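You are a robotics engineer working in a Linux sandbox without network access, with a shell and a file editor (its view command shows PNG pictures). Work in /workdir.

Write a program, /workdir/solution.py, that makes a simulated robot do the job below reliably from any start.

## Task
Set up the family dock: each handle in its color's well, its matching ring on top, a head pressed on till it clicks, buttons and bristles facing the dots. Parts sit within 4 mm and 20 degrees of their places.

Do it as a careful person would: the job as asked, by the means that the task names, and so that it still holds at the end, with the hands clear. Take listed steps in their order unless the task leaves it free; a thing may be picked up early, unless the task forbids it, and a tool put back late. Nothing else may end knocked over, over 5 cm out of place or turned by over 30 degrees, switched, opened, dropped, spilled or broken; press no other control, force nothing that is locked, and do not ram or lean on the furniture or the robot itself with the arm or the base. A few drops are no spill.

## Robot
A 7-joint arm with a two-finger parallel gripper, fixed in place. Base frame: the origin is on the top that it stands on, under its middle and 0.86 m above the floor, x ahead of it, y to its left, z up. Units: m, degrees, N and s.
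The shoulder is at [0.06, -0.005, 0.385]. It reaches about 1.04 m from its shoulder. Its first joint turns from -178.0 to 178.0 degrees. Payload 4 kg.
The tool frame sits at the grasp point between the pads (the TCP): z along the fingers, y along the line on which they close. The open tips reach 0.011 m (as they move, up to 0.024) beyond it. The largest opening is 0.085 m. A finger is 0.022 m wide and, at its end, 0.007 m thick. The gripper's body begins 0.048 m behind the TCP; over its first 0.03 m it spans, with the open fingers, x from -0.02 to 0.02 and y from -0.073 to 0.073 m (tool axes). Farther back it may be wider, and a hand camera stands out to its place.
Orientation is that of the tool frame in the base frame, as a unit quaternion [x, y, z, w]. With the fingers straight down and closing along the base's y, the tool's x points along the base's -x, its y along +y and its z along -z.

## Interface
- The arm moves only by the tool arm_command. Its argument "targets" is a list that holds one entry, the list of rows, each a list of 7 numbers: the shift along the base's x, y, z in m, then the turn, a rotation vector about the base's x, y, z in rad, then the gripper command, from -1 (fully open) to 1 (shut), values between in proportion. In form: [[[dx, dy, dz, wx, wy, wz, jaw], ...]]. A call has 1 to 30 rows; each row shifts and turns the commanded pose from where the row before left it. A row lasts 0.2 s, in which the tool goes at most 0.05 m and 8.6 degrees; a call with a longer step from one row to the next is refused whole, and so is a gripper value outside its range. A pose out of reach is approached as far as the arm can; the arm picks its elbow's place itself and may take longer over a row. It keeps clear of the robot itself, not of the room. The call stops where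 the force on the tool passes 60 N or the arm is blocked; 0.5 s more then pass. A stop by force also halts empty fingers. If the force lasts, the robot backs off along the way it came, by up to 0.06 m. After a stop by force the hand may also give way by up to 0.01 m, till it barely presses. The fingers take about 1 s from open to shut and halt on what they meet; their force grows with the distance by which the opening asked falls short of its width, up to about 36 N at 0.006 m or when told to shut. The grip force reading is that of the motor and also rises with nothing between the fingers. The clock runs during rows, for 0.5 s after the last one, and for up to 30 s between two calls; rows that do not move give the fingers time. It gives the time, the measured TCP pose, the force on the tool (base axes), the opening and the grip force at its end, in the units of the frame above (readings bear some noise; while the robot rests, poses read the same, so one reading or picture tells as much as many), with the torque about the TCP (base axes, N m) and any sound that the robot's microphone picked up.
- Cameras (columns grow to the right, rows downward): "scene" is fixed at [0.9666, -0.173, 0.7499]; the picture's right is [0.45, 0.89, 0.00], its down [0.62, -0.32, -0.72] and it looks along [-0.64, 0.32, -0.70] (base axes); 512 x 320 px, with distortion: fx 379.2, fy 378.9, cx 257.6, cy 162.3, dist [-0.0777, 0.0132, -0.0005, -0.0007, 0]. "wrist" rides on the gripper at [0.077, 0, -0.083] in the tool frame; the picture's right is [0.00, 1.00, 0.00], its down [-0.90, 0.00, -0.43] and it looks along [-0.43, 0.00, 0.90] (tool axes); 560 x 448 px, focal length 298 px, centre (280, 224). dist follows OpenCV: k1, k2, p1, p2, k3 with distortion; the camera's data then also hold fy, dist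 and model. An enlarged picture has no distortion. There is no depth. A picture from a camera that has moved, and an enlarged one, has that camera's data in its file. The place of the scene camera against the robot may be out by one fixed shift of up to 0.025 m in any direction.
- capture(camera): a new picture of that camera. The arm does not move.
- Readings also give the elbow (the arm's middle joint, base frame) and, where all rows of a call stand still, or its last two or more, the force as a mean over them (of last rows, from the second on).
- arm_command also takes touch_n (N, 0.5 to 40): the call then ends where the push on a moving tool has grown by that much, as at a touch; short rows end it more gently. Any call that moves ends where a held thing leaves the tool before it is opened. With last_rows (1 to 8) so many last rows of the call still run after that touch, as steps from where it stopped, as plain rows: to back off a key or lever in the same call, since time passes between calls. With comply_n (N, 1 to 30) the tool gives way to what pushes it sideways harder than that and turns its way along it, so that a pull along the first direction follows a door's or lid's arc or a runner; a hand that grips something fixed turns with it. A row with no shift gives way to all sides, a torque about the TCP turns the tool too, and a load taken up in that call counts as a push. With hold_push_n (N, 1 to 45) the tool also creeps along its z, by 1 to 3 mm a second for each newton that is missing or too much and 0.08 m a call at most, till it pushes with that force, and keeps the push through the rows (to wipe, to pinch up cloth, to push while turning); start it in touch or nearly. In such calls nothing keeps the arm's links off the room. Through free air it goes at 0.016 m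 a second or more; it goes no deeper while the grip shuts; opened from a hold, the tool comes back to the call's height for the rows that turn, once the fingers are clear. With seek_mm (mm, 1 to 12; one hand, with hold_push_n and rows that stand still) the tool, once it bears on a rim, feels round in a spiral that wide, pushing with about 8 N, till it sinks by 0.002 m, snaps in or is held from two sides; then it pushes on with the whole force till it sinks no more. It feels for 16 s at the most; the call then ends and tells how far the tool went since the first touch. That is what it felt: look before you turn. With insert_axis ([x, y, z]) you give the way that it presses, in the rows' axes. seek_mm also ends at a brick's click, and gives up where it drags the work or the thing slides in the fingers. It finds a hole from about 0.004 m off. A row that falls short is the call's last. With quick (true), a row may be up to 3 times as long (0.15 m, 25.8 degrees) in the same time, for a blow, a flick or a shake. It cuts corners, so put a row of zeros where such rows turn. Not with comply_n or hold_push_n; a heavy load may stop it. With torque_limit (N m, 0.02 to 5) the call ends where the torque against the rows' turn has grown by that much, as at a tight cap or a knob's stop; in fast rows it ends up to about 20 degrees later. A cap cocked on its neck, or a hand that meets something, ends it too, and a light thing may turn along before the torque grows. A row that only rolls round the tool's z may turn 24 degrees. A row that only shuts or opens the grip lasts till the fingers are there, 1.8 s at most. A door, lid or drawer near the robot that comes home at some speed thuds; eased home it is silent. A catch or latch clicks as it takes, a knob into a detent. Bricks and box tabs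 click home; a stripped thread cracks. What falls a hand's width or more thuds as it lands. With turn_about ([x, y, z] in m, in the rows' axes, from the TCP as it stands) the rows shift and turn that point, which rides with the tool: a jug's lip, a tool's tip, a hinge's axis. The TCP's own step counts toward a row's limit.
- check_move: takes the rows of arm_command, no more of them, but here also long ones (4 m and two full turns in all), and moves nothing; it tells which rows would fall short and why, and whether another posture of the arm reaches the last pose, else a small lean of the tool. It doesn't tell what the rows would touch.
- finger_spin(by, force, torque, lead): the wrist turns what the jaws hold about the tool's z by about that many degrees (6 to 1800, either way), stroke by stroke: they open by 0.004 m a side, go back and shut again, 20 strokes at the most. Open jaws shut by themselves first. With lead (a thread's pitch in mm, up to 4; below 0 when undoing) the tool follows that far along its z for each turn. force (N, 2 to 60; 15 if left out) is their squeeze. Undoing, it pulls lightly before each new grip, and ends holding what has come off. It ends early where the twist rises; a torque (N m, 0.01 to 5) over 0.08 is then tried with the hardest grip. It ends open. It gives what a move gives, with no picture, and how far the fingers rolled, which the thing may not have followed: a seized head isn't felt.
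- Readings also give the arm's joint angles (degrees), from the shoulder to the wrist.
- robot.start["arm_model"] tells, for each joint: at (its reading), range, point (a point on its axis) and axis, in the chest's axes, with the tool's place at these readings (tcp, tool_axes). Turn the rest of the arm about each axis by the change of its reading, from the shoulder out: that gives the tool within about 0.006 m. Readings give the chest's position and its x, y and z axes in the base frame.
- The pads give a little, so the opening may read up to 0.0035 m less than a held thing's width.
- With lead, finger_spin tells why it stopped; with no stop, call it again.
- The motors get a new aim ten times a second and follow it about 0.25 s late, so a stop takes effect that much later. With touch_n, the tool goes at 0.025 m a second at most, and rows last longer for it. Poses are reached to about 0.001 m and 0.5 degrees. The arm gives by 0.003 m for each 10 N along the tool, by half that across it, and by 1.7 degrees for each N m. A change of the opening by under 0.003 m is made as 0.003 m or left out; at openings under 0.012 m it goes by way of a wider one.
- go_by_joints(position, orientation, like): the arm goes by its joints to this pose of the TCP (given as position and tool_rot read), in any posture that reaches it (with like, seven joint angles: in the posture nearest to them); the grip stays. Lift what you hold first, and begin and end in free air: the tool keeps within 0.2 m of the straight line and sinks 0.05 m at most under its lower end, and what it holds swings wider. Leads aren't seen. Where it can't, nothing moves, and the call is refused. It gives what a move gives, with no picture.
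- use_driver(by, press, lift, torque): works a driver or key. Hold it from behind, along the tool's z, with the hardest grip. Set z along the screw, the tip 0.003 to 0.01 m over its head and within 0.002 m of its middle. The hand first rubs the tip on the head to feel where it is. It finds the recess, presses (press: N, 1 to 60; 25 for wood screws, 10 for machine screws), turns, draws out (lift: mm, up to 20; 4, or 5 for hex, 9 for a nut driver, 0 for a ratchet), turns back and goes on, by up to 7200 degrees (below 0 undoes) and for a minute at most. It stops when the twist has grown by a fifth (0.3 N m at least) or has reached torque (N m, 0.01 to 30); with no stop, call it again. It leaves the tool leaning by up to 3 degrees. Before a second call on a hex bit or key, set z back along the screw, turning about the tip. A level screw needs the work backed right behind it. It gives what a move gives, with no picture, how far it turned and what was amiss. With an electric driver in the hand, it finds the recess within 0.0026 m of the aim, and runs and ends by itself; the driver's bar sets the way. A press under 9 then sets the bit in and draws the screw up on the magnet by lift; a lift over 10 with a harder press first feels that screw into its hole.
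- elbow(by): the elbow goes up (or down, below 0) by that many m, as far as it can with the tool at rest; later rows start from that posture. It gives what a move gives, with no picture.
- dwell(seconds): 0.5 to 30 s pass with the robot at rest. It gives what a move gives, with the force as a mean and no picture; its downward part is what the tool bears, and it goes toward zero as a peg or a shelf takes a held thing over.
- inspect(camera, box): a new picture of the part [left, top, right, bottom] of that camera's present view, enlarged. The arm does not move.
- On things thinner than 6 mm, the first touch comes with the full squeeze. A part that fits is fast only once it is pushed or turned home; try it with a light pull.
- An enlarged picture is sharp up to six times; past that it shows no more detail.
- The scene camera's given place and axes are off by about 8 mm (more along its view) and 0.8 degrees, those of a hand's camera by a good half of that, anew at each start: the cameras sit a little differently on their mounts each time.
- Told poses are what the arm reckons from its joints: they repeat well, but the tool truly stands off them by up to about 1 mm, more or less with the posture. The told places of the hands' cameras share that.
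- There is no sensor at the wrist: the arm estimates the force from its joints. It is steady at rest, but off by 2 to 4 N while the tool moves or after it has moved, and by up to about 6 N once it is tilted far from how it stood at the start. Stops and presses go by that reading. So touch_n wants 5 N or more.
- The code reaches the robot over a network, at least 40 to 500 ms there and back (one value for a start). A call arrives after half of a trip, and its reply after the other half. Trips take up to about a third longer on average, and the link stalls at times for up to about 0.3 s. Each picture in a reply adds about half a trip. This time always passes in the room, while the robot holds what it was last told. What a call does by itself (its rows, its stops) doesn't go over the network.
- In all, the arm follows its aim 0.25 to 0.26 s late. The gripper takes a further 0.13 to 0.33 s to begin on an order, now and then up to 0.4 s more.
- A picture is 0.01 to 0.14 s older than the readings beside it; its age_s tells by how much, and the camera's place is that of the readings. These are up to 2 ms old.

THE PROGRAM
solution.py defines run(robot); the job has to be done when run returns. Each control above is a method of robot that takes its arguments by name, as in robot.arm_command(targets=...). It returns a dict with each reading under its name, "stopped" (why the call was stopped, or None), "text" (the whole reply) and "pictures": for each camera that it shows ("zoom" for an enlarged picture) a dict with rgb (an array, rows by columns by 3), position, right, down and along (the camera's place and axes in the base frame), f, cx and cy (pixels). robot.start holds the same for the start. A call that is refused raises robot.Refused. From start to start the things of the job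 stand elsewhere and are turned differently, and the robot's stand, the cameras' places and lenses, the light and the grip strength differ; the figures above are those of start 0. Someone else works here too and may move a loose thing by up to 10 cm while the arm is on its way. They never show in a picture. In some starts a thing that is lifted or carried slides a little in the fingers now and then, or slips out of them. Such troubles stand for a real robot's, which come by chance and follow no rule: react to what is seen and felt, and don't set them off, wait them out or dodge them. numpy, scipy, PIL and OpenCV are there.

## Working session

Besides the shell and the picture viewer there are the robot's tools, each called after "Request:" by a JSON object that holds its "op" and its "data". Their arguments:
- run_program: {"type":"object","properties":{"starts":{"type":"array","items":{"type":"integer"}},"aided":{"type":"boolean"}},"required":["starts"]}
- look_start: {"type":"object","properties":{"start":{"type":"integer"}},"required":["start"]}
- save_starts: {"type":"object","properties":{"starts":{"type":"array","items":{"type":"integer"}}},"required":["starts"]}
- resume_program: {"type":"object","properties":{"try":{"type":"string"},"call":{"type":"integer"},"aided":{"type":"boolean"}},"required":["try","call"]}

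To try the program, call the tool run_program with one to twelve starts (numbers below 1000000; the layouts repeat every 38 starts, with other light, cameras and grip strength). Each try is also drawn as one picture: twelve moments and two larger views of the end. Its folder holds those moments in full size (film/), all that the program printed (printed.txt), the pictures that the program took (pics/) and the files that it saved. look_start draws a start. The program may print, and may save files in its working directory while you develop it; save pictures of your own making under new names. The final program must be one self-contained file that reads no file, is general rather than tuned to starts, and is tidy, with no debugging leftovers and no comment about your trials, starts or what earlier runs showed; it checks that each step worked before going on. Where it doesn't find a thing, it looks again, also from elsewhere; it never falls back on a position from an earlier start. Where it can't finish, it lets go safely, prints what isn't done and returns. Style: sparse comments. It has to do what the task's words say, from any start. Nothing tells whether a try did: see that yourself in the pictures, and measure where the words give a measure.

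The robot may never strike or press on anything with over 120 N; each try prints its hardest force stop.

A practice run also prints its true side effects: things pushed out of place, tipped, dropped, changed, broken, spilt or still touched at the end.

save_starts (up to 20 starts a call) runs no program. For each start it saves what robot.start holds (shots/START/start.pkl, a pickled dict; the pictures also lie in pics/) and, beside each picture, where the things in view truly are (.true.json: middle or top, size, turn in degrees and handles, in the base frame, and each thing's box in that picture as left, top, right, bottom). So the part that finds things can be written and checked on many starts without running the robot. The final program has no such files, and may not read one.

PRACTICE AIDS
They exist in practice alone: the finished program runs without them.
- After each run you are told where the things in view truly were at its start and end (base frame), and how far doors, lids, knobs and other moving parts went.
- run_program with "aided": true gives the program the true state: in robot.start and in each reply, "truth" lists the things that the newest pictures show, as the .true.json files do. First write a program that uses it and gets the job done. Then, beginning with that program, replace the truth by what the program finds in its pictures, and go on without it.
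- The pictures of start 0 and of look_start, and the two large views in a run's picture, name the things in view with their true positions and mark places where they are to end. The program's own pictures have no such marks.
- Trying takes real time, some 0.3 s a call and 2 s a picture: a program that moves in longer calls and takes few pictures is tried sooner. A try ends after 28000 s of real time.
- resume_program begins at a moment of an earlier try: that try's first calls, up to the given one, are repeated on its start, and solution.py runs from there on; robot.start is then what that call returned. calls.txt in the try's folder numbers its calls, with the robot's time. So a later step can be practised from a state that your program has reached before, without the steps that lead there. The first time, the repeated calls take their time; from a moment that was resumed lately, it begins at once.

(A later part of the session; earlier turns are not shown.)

View /workdir/tmp/m1.png

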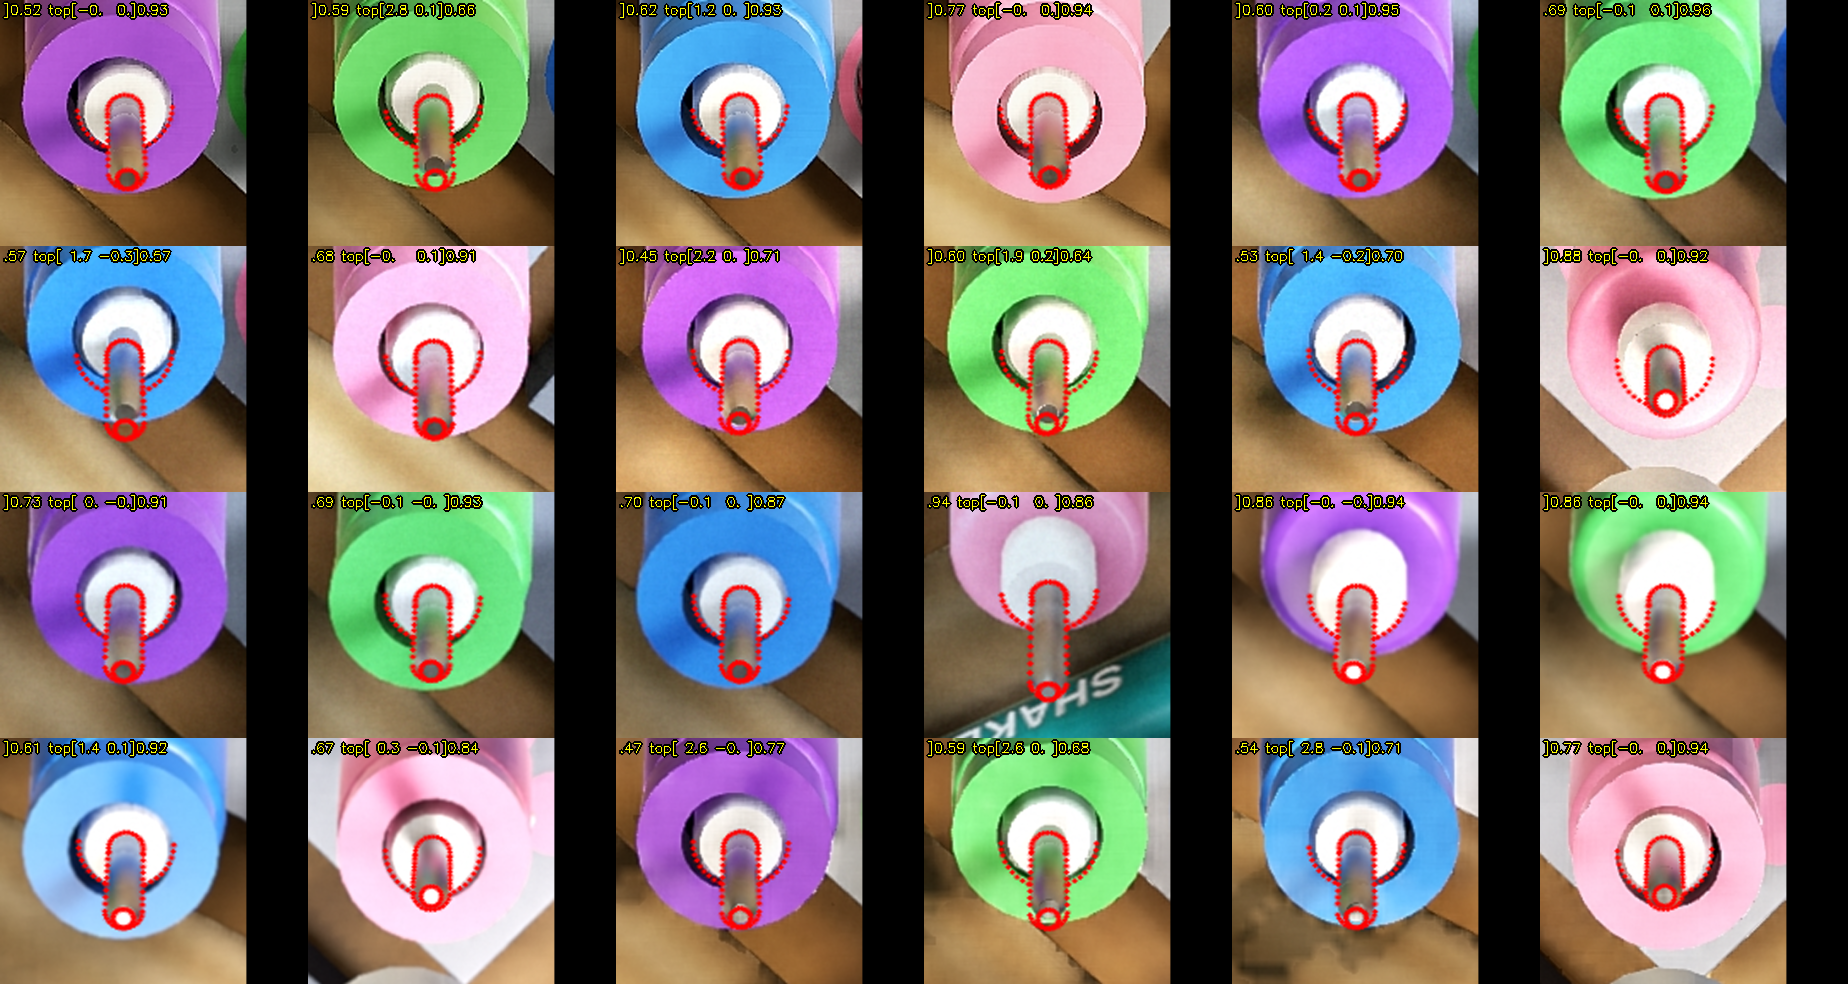

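```bash
cd /workdir && ls -la . src tmp | head -100 && cat src/a_base.py
```

```text
.:
total 80
drwxr-xr-x  8 agent agent  4096 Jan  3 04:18 .
drwxr-xr-x 22 root  root   4096 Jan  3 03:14 ..
-rw-r--r--  1 agent agent  2048 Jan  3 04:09 ex1.py
-rw-r--r--  1 agent agent  3970 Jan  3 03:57 ex2.py
-rw-r--r--  1 agent agent  2698 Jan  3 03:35 lib0.py
-rw-r--r--  1 agent agent   624 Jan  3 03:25 mont.py
drwxr-xr-x  2 agent agent  4096 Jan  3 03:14 pics
drwxr-xr-x 32 agent agent  4096 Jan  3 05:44 runs
drwxr-xr-x 42 agent agent  4096 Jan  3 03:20 shots
-rw-r--r--  1 agent agent 31507 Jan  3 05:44 solution.py
drwxr-xr-x  2 agent agent  4096 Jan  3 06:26 src
drwxr-xr-x  3 agent agent  4096 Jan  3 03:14 start0
drwxr-xr-x  2 agent agent  4096 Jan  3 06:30 tmp

src:
total 72
drwxr-xr-x 2 agent agent  4096 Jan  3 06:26 .
drwxr-xr-x 8 agent agent  4096 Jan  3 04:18 ..
-rw-r--r-- 1 agent agent  4351 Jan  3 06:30 a_base.py
-rw-r--r-- 1 agent agent  7454 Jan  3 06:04 b_arm.py
-rw-r--r-- 1 agent agent 24384 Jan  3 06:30 c_eye.py
-rw-r--r-- 1 agent agent  6948 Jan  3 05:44 d_plan.py
-rw-r--r-- 1 agent agent  1205 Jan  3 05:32 spy.py
-rw-r--r-- 1 agent agent 12264 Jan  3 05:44 stub.py

tmp:
total 14180
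drwxr-xr-x 2 agent agent    4096 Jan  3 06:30 .
drwxr-xr-x 8 agent agent    4096 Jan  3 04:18 ..
-rw-r--r-- 1 agent agent  772857 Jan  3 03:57 a.png
-rw-r--r-- 1 agent agent 1962752 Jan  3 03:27 b.png
-rw-r--r-- 1 agent agent    3743 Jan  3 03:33 ba.py
-rw-r--r-- 1 agent agent   22680 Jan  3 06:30 c_eye_v1.py
-rw-r--r-- 1 agent agent    1419 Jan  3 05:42 data.py
-rw-r--r-- 1 agent agent 1556075 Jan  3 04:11 h.png
-rw-r--r-- 1 agent agent    1360 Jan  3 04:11 hand.py
-rw-r--r-- 1 agent agent    1477 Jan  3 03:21 lay.py
-rw-r--r-- 1 agent agent     677 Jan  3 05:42 lg.py
-rw-r--r-- 1 agent agent 2119809 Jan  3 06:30 m1.png
-rw-r--r-- 1 agent agent 2848572 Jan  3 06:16 m2.png
-rw-r--r-- 1 agent agent 2516274 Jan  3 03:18 ma.png
-rw-r--r-- 1 agent agent 2609272 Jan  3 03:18 mb.png
-rw-r--r-- 1 agent agent    1372 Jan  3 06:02 rect.py
-rw-r--r-- 1 agent agent    1190 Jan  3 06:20 t10.py
-rw-r--r-- 1 agent agent     968 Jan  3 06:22 t11.py
-rw-r--r-- 1 agent agent     740 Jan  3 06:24 t12.py
-rw-r--r-- 1 agent agent     923 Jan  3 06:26 t13.py
-rw-r--r-- 1 agent agent    1408 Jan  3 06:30 t14.py
-rw-r--r-- 1 agent agent     743 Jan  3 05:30 t2.py
-rw-r--r-- 1 agent agent     528 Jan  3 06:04 t3.py
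-rw-r--r-- 1 agent agent    1241 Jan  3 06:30 t4.py
-rw-r--r-- 1 agent agent    1676 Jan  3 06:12 t5.py
-rw-r--r-- 1 agent agent    1277 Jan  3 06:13 t6.py
-rw-r--r-- 1 agent agent     781 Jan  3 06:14 t7.py
-rw-r--r-- 1 agent agent    1007 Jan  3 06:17 t8.py
-rw-r--r-- 1 agent agent    1263 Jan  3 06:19 t9.py
-rw-r--r-- 1 agent agent    2870 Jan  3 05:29 tplan.py
-rw-r--r-- 1 agent agent     985 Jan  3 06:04 vis.py
"""Sets up the family dock: handles into their wells, rings onto the handles, heads pressed on.

Lengths are in mm and angles in degrees. The board's frame has x along the dock and -y towards the dots.
"""
import copy
import functools
import itertools

import cv2
import numpy as np
from scipy.optimize import linear_sum_assignment
from scipy.spatial.transform import Rotation

X, Y, Z = np.eye(3)

BOARD_TOP, TRAY_TOP, DOCK_TOP, WELL_FLOOR = 12.0, 30.0, 44.0, 22.0
LEVELS = np.array([0, BOARD_TOP, WELL_FLOOR, TRAY_TOP, DOCK_TOP])
WELLS = np.array([[x, 40.0, DOCK_TOP] for x in (-84, -28, 28, 84)])
DOTS = WELLS - 29.05 * Y
RIM_RADIUS, BORE_RADIUS, DOT_RADIUS = 18.0, 14.5, 7.38

# Outlines of the parts as (height over the foot, radius).
PROFILES = {
    'handle': np.array([(0, 0), (0, 13.5), (81, 13.5), (92, 12.7), (116.5, 11.6), (118, 10.3), (118, 5.5),
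                        (125, 5.5), (126, 4.8), (126, 2), (142.3, 2), (144, 1.1), (144, 0)], float),
    'ring': np.array([(0, 6.1), (0, 11.2), (8, 11.2), (8, 6.1), (0, 6.1)], float),
    'head': np.array([(0, 0), (0, 8), (13, 8), (24, 5.2), (44, 3.1), (75, 2.5), (75, 0)], float),
}
SEATS = {'handle': WELL_FLOOR, 'ring': WELL_FLOOR + 118, 'head': WELL_FLOOR + 126}

# What the hand keeps off, in the board's frame: x, y, half length, half width, rounding, top, slack.
FIXTURES = np.array([
    (0, 0, 2000, 2000, 0, 0, 3),
    (0, 0, 270, 100, 0, BOARD_TOP, 3),
    (-202.5, 2.5, 65.5, 80.5, 0, TRAY_TOP, 2),
    (0, 32.7, 118, 33, 0, DOCK_TOP, 2),
    *[(x, -67, 0, 0, 5, 22, 2) for x in (-80, -30, 20, 70)],
    (-20, 320, 55, 178, 0, 60, 0),
    (0, 350, 2000, 170, 0, 110, 0),
    (160, 320, 65, 178, 0, 150, 0),
    (-600, 310, 305, 200, 0, 100, 0),
    (0, 700, 2000, 460, 0, 2000, 0),
], float)


class Trouble(Exception):
    """A step did not come out as it should."""


def unit(v):
    return v / (np.linalg.norm(v, axis=-1, keepdims=True) + 1e-12)


def turn(axis, degrees):
    return Rotation.from_rotvec(np.asarray(axis, float) * degrees, degrees=True).as_matrix()


def rotvec(R):
    return Rotation.from_matrix(R).as_rotvec(degrees=True)


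def angle(a, b):
    return np.degrees(np.arccos(np.clip(unit(a) @ unit(b), -1, 1)))


def azimuth(v):
    return np.degrees(np.arctan2(v[1], v[0]))


def wrap(degrees):
    return (degrees + 180) % 360 - 180


def swing(a, b):
    """The shortest rotation that takes direction a to b."""
    return turn(unit(np.cross(a, b)), angle(a, b))


def downward(yaw, pitch=0.0):
    """Fingers down with the camera towards yaw; pitch swings the fingers towards the camera's side."""
    return turn(Z, yaw) @ turn(X, 180) @ turn(Y, pitch)


class Pose:
    def __init__(self, p, R=None):
        self.p = np.array(p, float)
        self.R = np.eye(3) if R is None else R

    def __matmul__(self, other):
        if isinstance(other, Pose):
            return Pose(self @ other.p, self.R @ other.R)
        return np.asarray(other) @ self.R.T + self.p

    def __add__(self, shift):
        return Pose(self.p + shift, self.R)

    def inv(self):
        return Pose(-self.p @ self.R, self.R.T)

    @property
    def axis(self):
        return self.R[:, 2]


RING_FLIP = Pose(8 * Z, turn(X, 180))


class Part:
    """A handle, ring or head. Its pose has the foot as origin, z along its axis and -y as its face."""

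    def __init__(self, kind, colour, pose=None):
        self.kind, self.colour, self.pose = kind, colour, pose
        self.profile = PROFILES[kind]
        self.length, self.radius = self.profile.max(0)
        self.shown = (0, self.length)
        self.found = self.faced = False
        self.well = None
        self.failed_grasps = []

    def __str__(self):
        return f'{self.colour} {self.kind}'

    @property
    def centre(self):
        return self.pose @ (self.length / 2 * Z)

    @property
    def tilt(self):
        return angle(self.pose.axis, Z)

    def ends(self, pose):
        return pose @ np.outer(self.shown, Z)

    def lowest(self, pose):
        heights, radii = self.profile.T
        return pose.p[2] + (heights * pose.axis[2] - radii * np.hypot(*pose.axis[:2])).min()

    def section(self, low, high, colour):
        """The part as far as it shows between two heights."""
        piece = copy.copy(self)
        piece.shown, piece.colour = (low, high), colour
        return piece
```

```bash
cd /workdir && cat src/b_arm.py && cat src/d_plan.py
```

```text
# ---------------------------------------------------------------- the arm

SHOULDER = np.array([60.0, 0.0, 385.0])
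UPPER_ARM, FOREARM, WRIST_TO_TCP = 420.8, 314.3, 309.5
HAND_BODY = np.array([(-20, -14, -95, 20, 14, -62), (-38, -25, -140, 38, 25, -82), (-27, -45, -140, 27, 45, -82),
                      (-56, -18, -128, -30, 18, -82), (62, -15, -124, 106, 15, -80), (36, -15, -132, 62, 15, -108),
                      (36, -52, -178, 82, 52, -126), (-46, -46, -370, 46, 46, -140)]).reshape(-1, 2, 3)


def tip_reach(opening):
    return np.sqrt(57.5 ** 2 - (opening / 2 - 5.5) ** 2) - 33


def finger_boxes(opening):
    """Both fingers as boxes (low corner, high corner) in the tool's frame."""
    w, e = opening / 2, tip_reach(opening)
    one = np.array([(-11, w, e - 38, 11, w + 7.5, e), (-11.5, w + 3, e - 40, 11.5, w + 13, e - 8),
                    (-14.5, w, e - 52, 14.5, w + 33, e - 34), (-20, w, -50, 20, w + 20, e - 38),
                    (-10, w, -50, 10, w + 42, e - 50), (-20, 12, -95, 20, 73, -50)]).reshape(-1, 2, 3)
    return np.sort(np.concatenate([one, one * [1, -1, 1]]), axis=1)


@functools.cache
def hand_points(opening, shut):
    """Points on the open hand, as far forward as its fingers get in shutting."""
    points = []
    for low, high in [*finger_boxes(opening), *HAND_BODY]:
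        step = 7 if high[2] > -60 else 12 if high[2] > -135 else 30
        grid = np.array(list(itertools.product(*[np.linspace(a, b, int((b - a) / step) + 2)
                                                 for a, b in zip(low, high)])))
        rim = (np.isclose(grid, low) | np.isclose(grid, high)).sum(1) >= 2
        points.append(grid[rim | np.isclose(grid[:, 2], high[2])])
    return np.vstack(points) + (tip_reach(shut) - tip_reach(opening)) * Z


def wrist_of(pose):
    return pose.p - WRIST_TO_TCP * pose.axis - SHOULDER


def spin_of(pose):
    """The hand's turn from camera-outward; the last joint ends near 180."""
    return wrap(azimuth(swing(pose.axis, -Z) @ pose.R[:, 0]) - azimuth(wrist_of(pose)))


def overreach(pose):
    """Whether the arm is too short for the pose or the wrist would bend too far."""
    wrist = wrist_of(pose)
    span = np.linalg.norm(wrist)
    bend = np.degrees(np.arccos(np.clip((span ** 2 + FOREARM ** 2 - UPPER_ARM ** 2) / (2 * span * FOREARM), -1, 1)))
    return span > 722 or angle(turn(unit(np.cross(Z, wrist)), bend) @ wrist, pose.axis) > 106


def reachable(pose):
    wrist = wrist_of(pose)
    roomy = np.linalg.norm(wrist) > 255 and np.hypot(*wrist[:2]) > 170
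    return roomy and abs(spin_of(pose)) < 150 and not overreach(pose)


def line(a, b, step=40.0):
    w = rotvec(b.R @ a.R.T)
    n = int(max(np.linalg.norm(b.p - a.p) / step, np.linalg.norm(w) / 8)) + 1
    return [Pose(a.p + (b.p - a.p) * t, turn(w, t) @ a.R) for t in np.arange(1, n + 1) / n]


def sweep(a, b):
    """A way from a to b that goes round the base and never turns the wrist through its end."""
    def split(pose):
        out = pose.p - SHOULDER
        around = azimuth(out)
        spin = spin_of(pose) + wrap(azimuth(wrist_of(pose)) - around)
        return np.r_[around, np.hypot(*out[:2]), pose.p[2], spin, turn(Z, -around) @ rotvec(swing(-Z, pose.axis))]

    def join(q):
        R = turn(Z, q[0])
        return Pose(SHOULDER * [1, 1, 0] + R @ [q[1], 0, q[2]], R @ turn(q[4:], 1) @ downward(q[3]))

    q, d = split(a), split(b) - split(a)
    length = np.linalg.norm([np.radians(d[0]) * max(q[1], q[1] + d[1]), d[1], d[2]])
    n = int(max(length / 40, (abs(d[0] + d[3]) + np.linalg.norm(d[4:])) / 7.5, abs(d[0]) / 6)) + 1
    return [join(q + d * t) for t in np.arange(1, n + 1) / n]


def within_reach(pose):
    """The pose, drawn in towards the base if the arm is too short for it."""
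    while overreach(pose) and np.hypot(*wrist_of(pose)[:2]) > 200:
        pose = pose + -4 * unit(wrist_of(pose) * [1, 1, 0])
    return pose


class Arm:
    def __init__(self, robot):
        self.robot = robot
        self._read(robot.start)
        self.aim = self.pose
        self.opening = self.width if robot.start['grasp_force'] < 10 else 0.0
        self.heard = ''

    def _read(self, reply):
        self.pose = Pose(1e3 * np.array(reply['position']), Rotation.from_quat(reply['tool_rot']).as_matrix())
        self.width = 1e3 * reply['gripper_width']
        self.force = np.array(reply['wrist_force'])
        self.joints = np.array(reply['joint angles'])

    def _rows(self, path):
        jaw = float(np.clip(1 - 2 * self.opening / 85.3, -1, 1))
        return [[*((b.p - a.p) / 1e3).tolist(), *np.radians(rotvec(b.R @ a.R.T)).tolist(), jaw]
                for a, b in zip([self.aim] + path, path)]

    def follow(self, path, **options):
        """Runs through the poses; gives why it stopped short, or None."""
        self.heard = ''
        for i in range(0, len(path), 30):
            piece = path[i:i + 30]
            reply = self.robot.arm_command(targets=[self._rows(piece)], **options)
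            self._read(reply)
            self.heard += str(reply.get('heard', ''))
            stop = reply['stopped'] or next((key for key in reply if 'as far as the arm can' in key), None)
            self.aim = self.pose if stop or 'hold_push_n' in options else piece[-1]
            if stop:
                return stop
        return None

    def move(self, pose, step=40.0, **options):
        return self.follow(line(self.aim, pose, step), **options)

    def settle_at(self, pose):
        """Goes to a near pose and takes out what the arm falls short by."""
        self.follow(line(self.aim, pose) + [pose])
        for _ in range(2):
            miss = pose.p - self.pose.p
            if not 0.45 < np.hypot(*miss[:2]) < 4:
                break
            self.follow([self.aim + miss] * 2)

    def grip(self, opening):
        self.opening = opening
        self.follow([self.aim])

    def can_follow(self, path):
        coarse = path[len(path) % 2 == 0::2] if len(path) > 30 else path
        return 'would fall short' not in self.robot.check_move(targets=[self._rows(coarse[:30])])

    def unwind(self, pose):
        """Goes to the pose by the joints, elbow up."""
        like = [azimuth(wrist_of(pose)), 45, 0, 70, 0, 65, spin_of(pose)]
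        try:
            self._read(self.robot.go_by_joints(position=(pose.p / 1e3).tolist(), like=[float(q) for q in like],
                                               orientation=Rotation.from_matrix(pose.R).as_quat().tolist()))
        except self.robot.Refused as refusal:
            raise Trouble(f'no posture reaches the pose ({refusal})')
        self.aim = self.pose

    def travel(self, goal, level):
        """Rises to the level, crosses over and comes down to the goal."""
        up = within_reach(self.aim + max(level - self.aim.p[2], 0) * Z)
        over = within_reach(goal + max(level - goal.p[2], 0) * Z)
        rise = line(self.aim, up) + [up]
        rest = sweep(up, over) + [over] + line(over, goal) + [goal]
        if np.abs(self.joints[[2, 4]]).max() > 70 or not self.can_follow(rise + rest):
            stop = self.follow(rise)
            if not stop:
                self.unwind(over + 20 * Z if reachable(over + 20 * Z) else over)
                stop = self.follow(line(self.aim, goal) + [goal])
        else:
            stop = self.follow(rise + rest)
        if stop or np.linalg.norm(self.pose.p - goal.p) > 6:
            raise Trouble(f'the arm did not arrive ({stop})')


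# ---------------------------------------------------------------- planning grasps

OPENINGS = {'handle': 40.0, 'ring': 32.0, 'head': 30.0}
HELD_WIDTHS = {'handle': 24.0, 'ring': 22.0, 'head': 15.0}
MARGINS, CRAMP_COSTS = (3.5, 5.0, 7.0, 10.0), (np.inf, 16.0, 8.0, 3.0)
MAP_LOW, MAP_SIZE = np.array([-600, -450]), np.array([1200, 750])


def posts_of(part, board):
    """Upright posts that cover the part, as rows like those of FIXTURES."""
    pose = board.inv() @ part.pose
    if part.kind == 'ring':
        x, y, z = pose @ (4 * Z)
        return [(x, y, 0, 0, 11, z + (4 if part.tilt < 15 else 11), 2)]
    spots = ([(0, 0, h, 13.5) for h in range(10, 111, 10)] + [(0, 0, 125, 6), (0, 0, 140, 4)] if part.kind == 'handle'
             else [(0, 0, 8, 8), (0, 0, 22, 7), (0, 0, 36, 5), (0, -4.5, 56, 9), (0, -4.5, 68, 9)])
    return [(*(pose @ spot[:3])[:2], 0, 0, spot[3], (pose @ spot[:3])[2] + spot[3] * 0.8, 0) for spot in spots]


def raise_posts(maps, posts):
    """Enters the posts, grown by each of the margins, in the height maps."""
    for x, y, half_x, half_y, rounding, top, slack in posts:
        extent = np.array([half_x, half_y]) + rounding + MARGINS[-1]
        low, high = (np.clip([x, y] + s * extent - MAP_LOW + (s > 0), 0, MAP_SIZE).astype(int) for s in (-1, 1))
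        dx = np.maximum(np.abs(np.arange(low[0], high[0]) + MAP_LOW[0] - x) - half_x, 0)
        dy = np.maximum(np.abs(np.arange(low[1], high[1]) + MAP_LOW[1] - y) - half_y, 0)
        side = np.maximum(np.hypot(dx[:, None], dy) - rounding, 0)
        for heights, margin in zip(maps[:, low[0]:high[0], low[1]:high[1]], MARGINS):
            gap = margin - slack
            over = np.sqrt(np.maximum(gap ** 2 - side ** 2, 0)) if top > BOARD_TOP else min(gap, 1.2)
            np.maximum(heights, np.where(side < gap, top + over, 0), out=heights)
    return maps


@functools.cache
def fixture_maps():
    return raise_posts(np.zeros((len(MARGINS), *MAP_SIZE), np.float32), FIXTURES)


class Room:
    """Tells how near the hand comes to the fixtures and to the given parts."""

    def __init__(self, board, parts):
        self.to_board = board.inv()
        self.maps = raise_posts(fixture_maps().copy(), [post for part in parts for post in posts_of(part, board)])

    def cost(self, tool, opening, shut):
        """Grows as the room gets tight; infinite where the hand can't be."""
        points = (self.to_board @ tool) @ hand_points(opening, shut)
        i, j = np.clip(np.rint(points[:, :2] - MAP_LOW).astype(int), 0, MAP_SIZE - 1).T
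        hits = (points[:, 2] < self.maps[:, i, j]).any(1)
        cost = CRAMP_COSTS[hits.argmax()] if hits.any() else 0.0
        return cost if cost < np.inf and reachable(tool) else np.inf


def grasps(part, board):
    """Ways to hold the part as (cost, tool pose, opening, width when shut)."""
    axis, width = part.pose.axis, HELD_WIDTHS[part.kind]
    if part.kind == 'ring':
        first = board.R[:, 0] if part.tilt < 15 else unit(np.cross(Z, axis))
        first = unit(first - axis * (first @ axis))
        closings = [(turn(axis, a) @ first, width) for a in range(0, 360, 15)]
        if part.tilt > 70:
            closings += [(axis, 8.0), (-axis, 8.0)]
        depths = (2.7, 1.7, 0.7, -0.3) if part.tilt < 15 else (7, 5, 3)
        holds = [(1.5 * (depths[0] - d) + 0.7 * abs(s), 4, d, s) for d in depths for s in (0, -3, 3, -6, 6)]
    else:
        first = part.pose.R[:, 0] if part.tilt < 45 else unit(np.cross(Z, axis))
        closings = [(turn(axis, a) @ first, width) for a in range(0, 360, 15)]
        holds = [(0, 113, 24, 0)] if part.kind == 'handle' else [(0, 10, 4, 0)]
    found = []
    for (y, shut), pitch in itertools.product(closings, (0, -7.5, 7.5, -15, 15, -22, 22, -30, 30)):
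        z = turn(y, pitch) @ unit(y * y[2] - Z)
        lean = angle(z, -Z)
        if lean > 36 or abs(y[2]) > 0.6:
            continue
        R = np.c_[np.cross(y, z), y, z]
        cost = 0.3 * lean
        if part.kind != 'ring':
            face = -part.pose.R[:, 1]
            if abs(face @ y) > 0.75:
                continue
            cost += 2 * (1 - face @ R[:, 0])
        opening = OPENINGS[part.kind] - width + shut
        for extra, height, depth, shift in holds:
            p = part.pose @ (height * Z) + z * (depth - tip_reach(shut)) + R[:, 0] * shift
            found.append((cost + extra, Pose(p, R), opening, shut))
    return sorted(found, key=lambda grasp: grasp[0])


def upright(hold):
    """A ring's pose in the hand, with the face that is towards the hand as its top."""
    return hold if hold.axis[2] < 0 else hold @ Pose(8 * Z, turn(X, 180))


def seatings(part, hold, seat):
    """Tool poses that put the held part in its seat, as (cost, tool pose)."""
    if part.kind == 'ring':
        hold = upright(hold)
    lean = angle(hold.axis, -Z)
    if lean > 25:
        return []
    turns = [(0, a) for a in range(0, 360, 15)] if part.kind == 'ring' else [(0, 0), (8, -8), (8, 8)]
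    tools = [(cost, seat @ Pose([0, 0, 0], turn(Z, a)) @ hold.inv()) for cost, a in turns]
    liked = seat.R @ [0.7, -0.7, 0]
    return sorted(((0.3 * lean + cost + 1 - tool.R[:, 0] @ liked, tool) for cost, tool in tools), key=lambda t: t[0])


def layings(hold, spot):
    """Tool poses that lay the held ring on the spot, or tip it so far that it settles flat."""
    hold = upright(hold)
    off = angle(hold.axis, -Z)
    lean = min(off, 38)
    R = downward(0) @ turn(unit(np.cross(hold.axis, -Z)), lean)
    rest = np.radians(off - lean)
    centre = spot + (4 * np.cos(rest) + 11 * np.sin(rest)) * Z
    return [(0.2 * lean + gap, Pose(centre + gap * Z - turn(Z, a) @ R @ (hold @ (4 * Z)), turn(Z, a) @ R))
            for gap in (0.5, 3, 6, 9) for a in range(0, 360, 30)]


def best_of(options, room, opening, shut):
    """The cheapest of the (cost, tool pose) options with the room counted in; they come cheapest first."""
    best = (np.inf, None)
    for cost, tool in options:
        if cost >= best[0]:
            break
        cost += room.cost(tool, opening, shut)
        if cost < best[0]:
            best = (cost, tool)
    return best


def plan_grasp(part, board, here, there, endings):
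    """The best (cost, tool pose, opening, width) that also allows one of endings(hold), or None."""
    best, bound, known = None, np.inf, {}
    for cost, tool, opening, shut in grasps(part, board):
        if cost >= bound:
            break
        cost += here.cost(tool, opening, shut)
        if cost >= bound or not reachable(tool + 30 * Z):
            continue
        hold = tool.inv() @ part.pose
        key = tuple(np.round([*hold.p, *(50 * hold.axis), *(50 * hold.R[:, 1] * (part.kind != 'ring'))]))
        if key not in known:
            known[key] = best_of(endings(hold), there, opening, shut)[0]
        if cost + known[key] < bound:
            bound = cost + known[key]
            best = (bound, tool, opening, shut)
    return best
```

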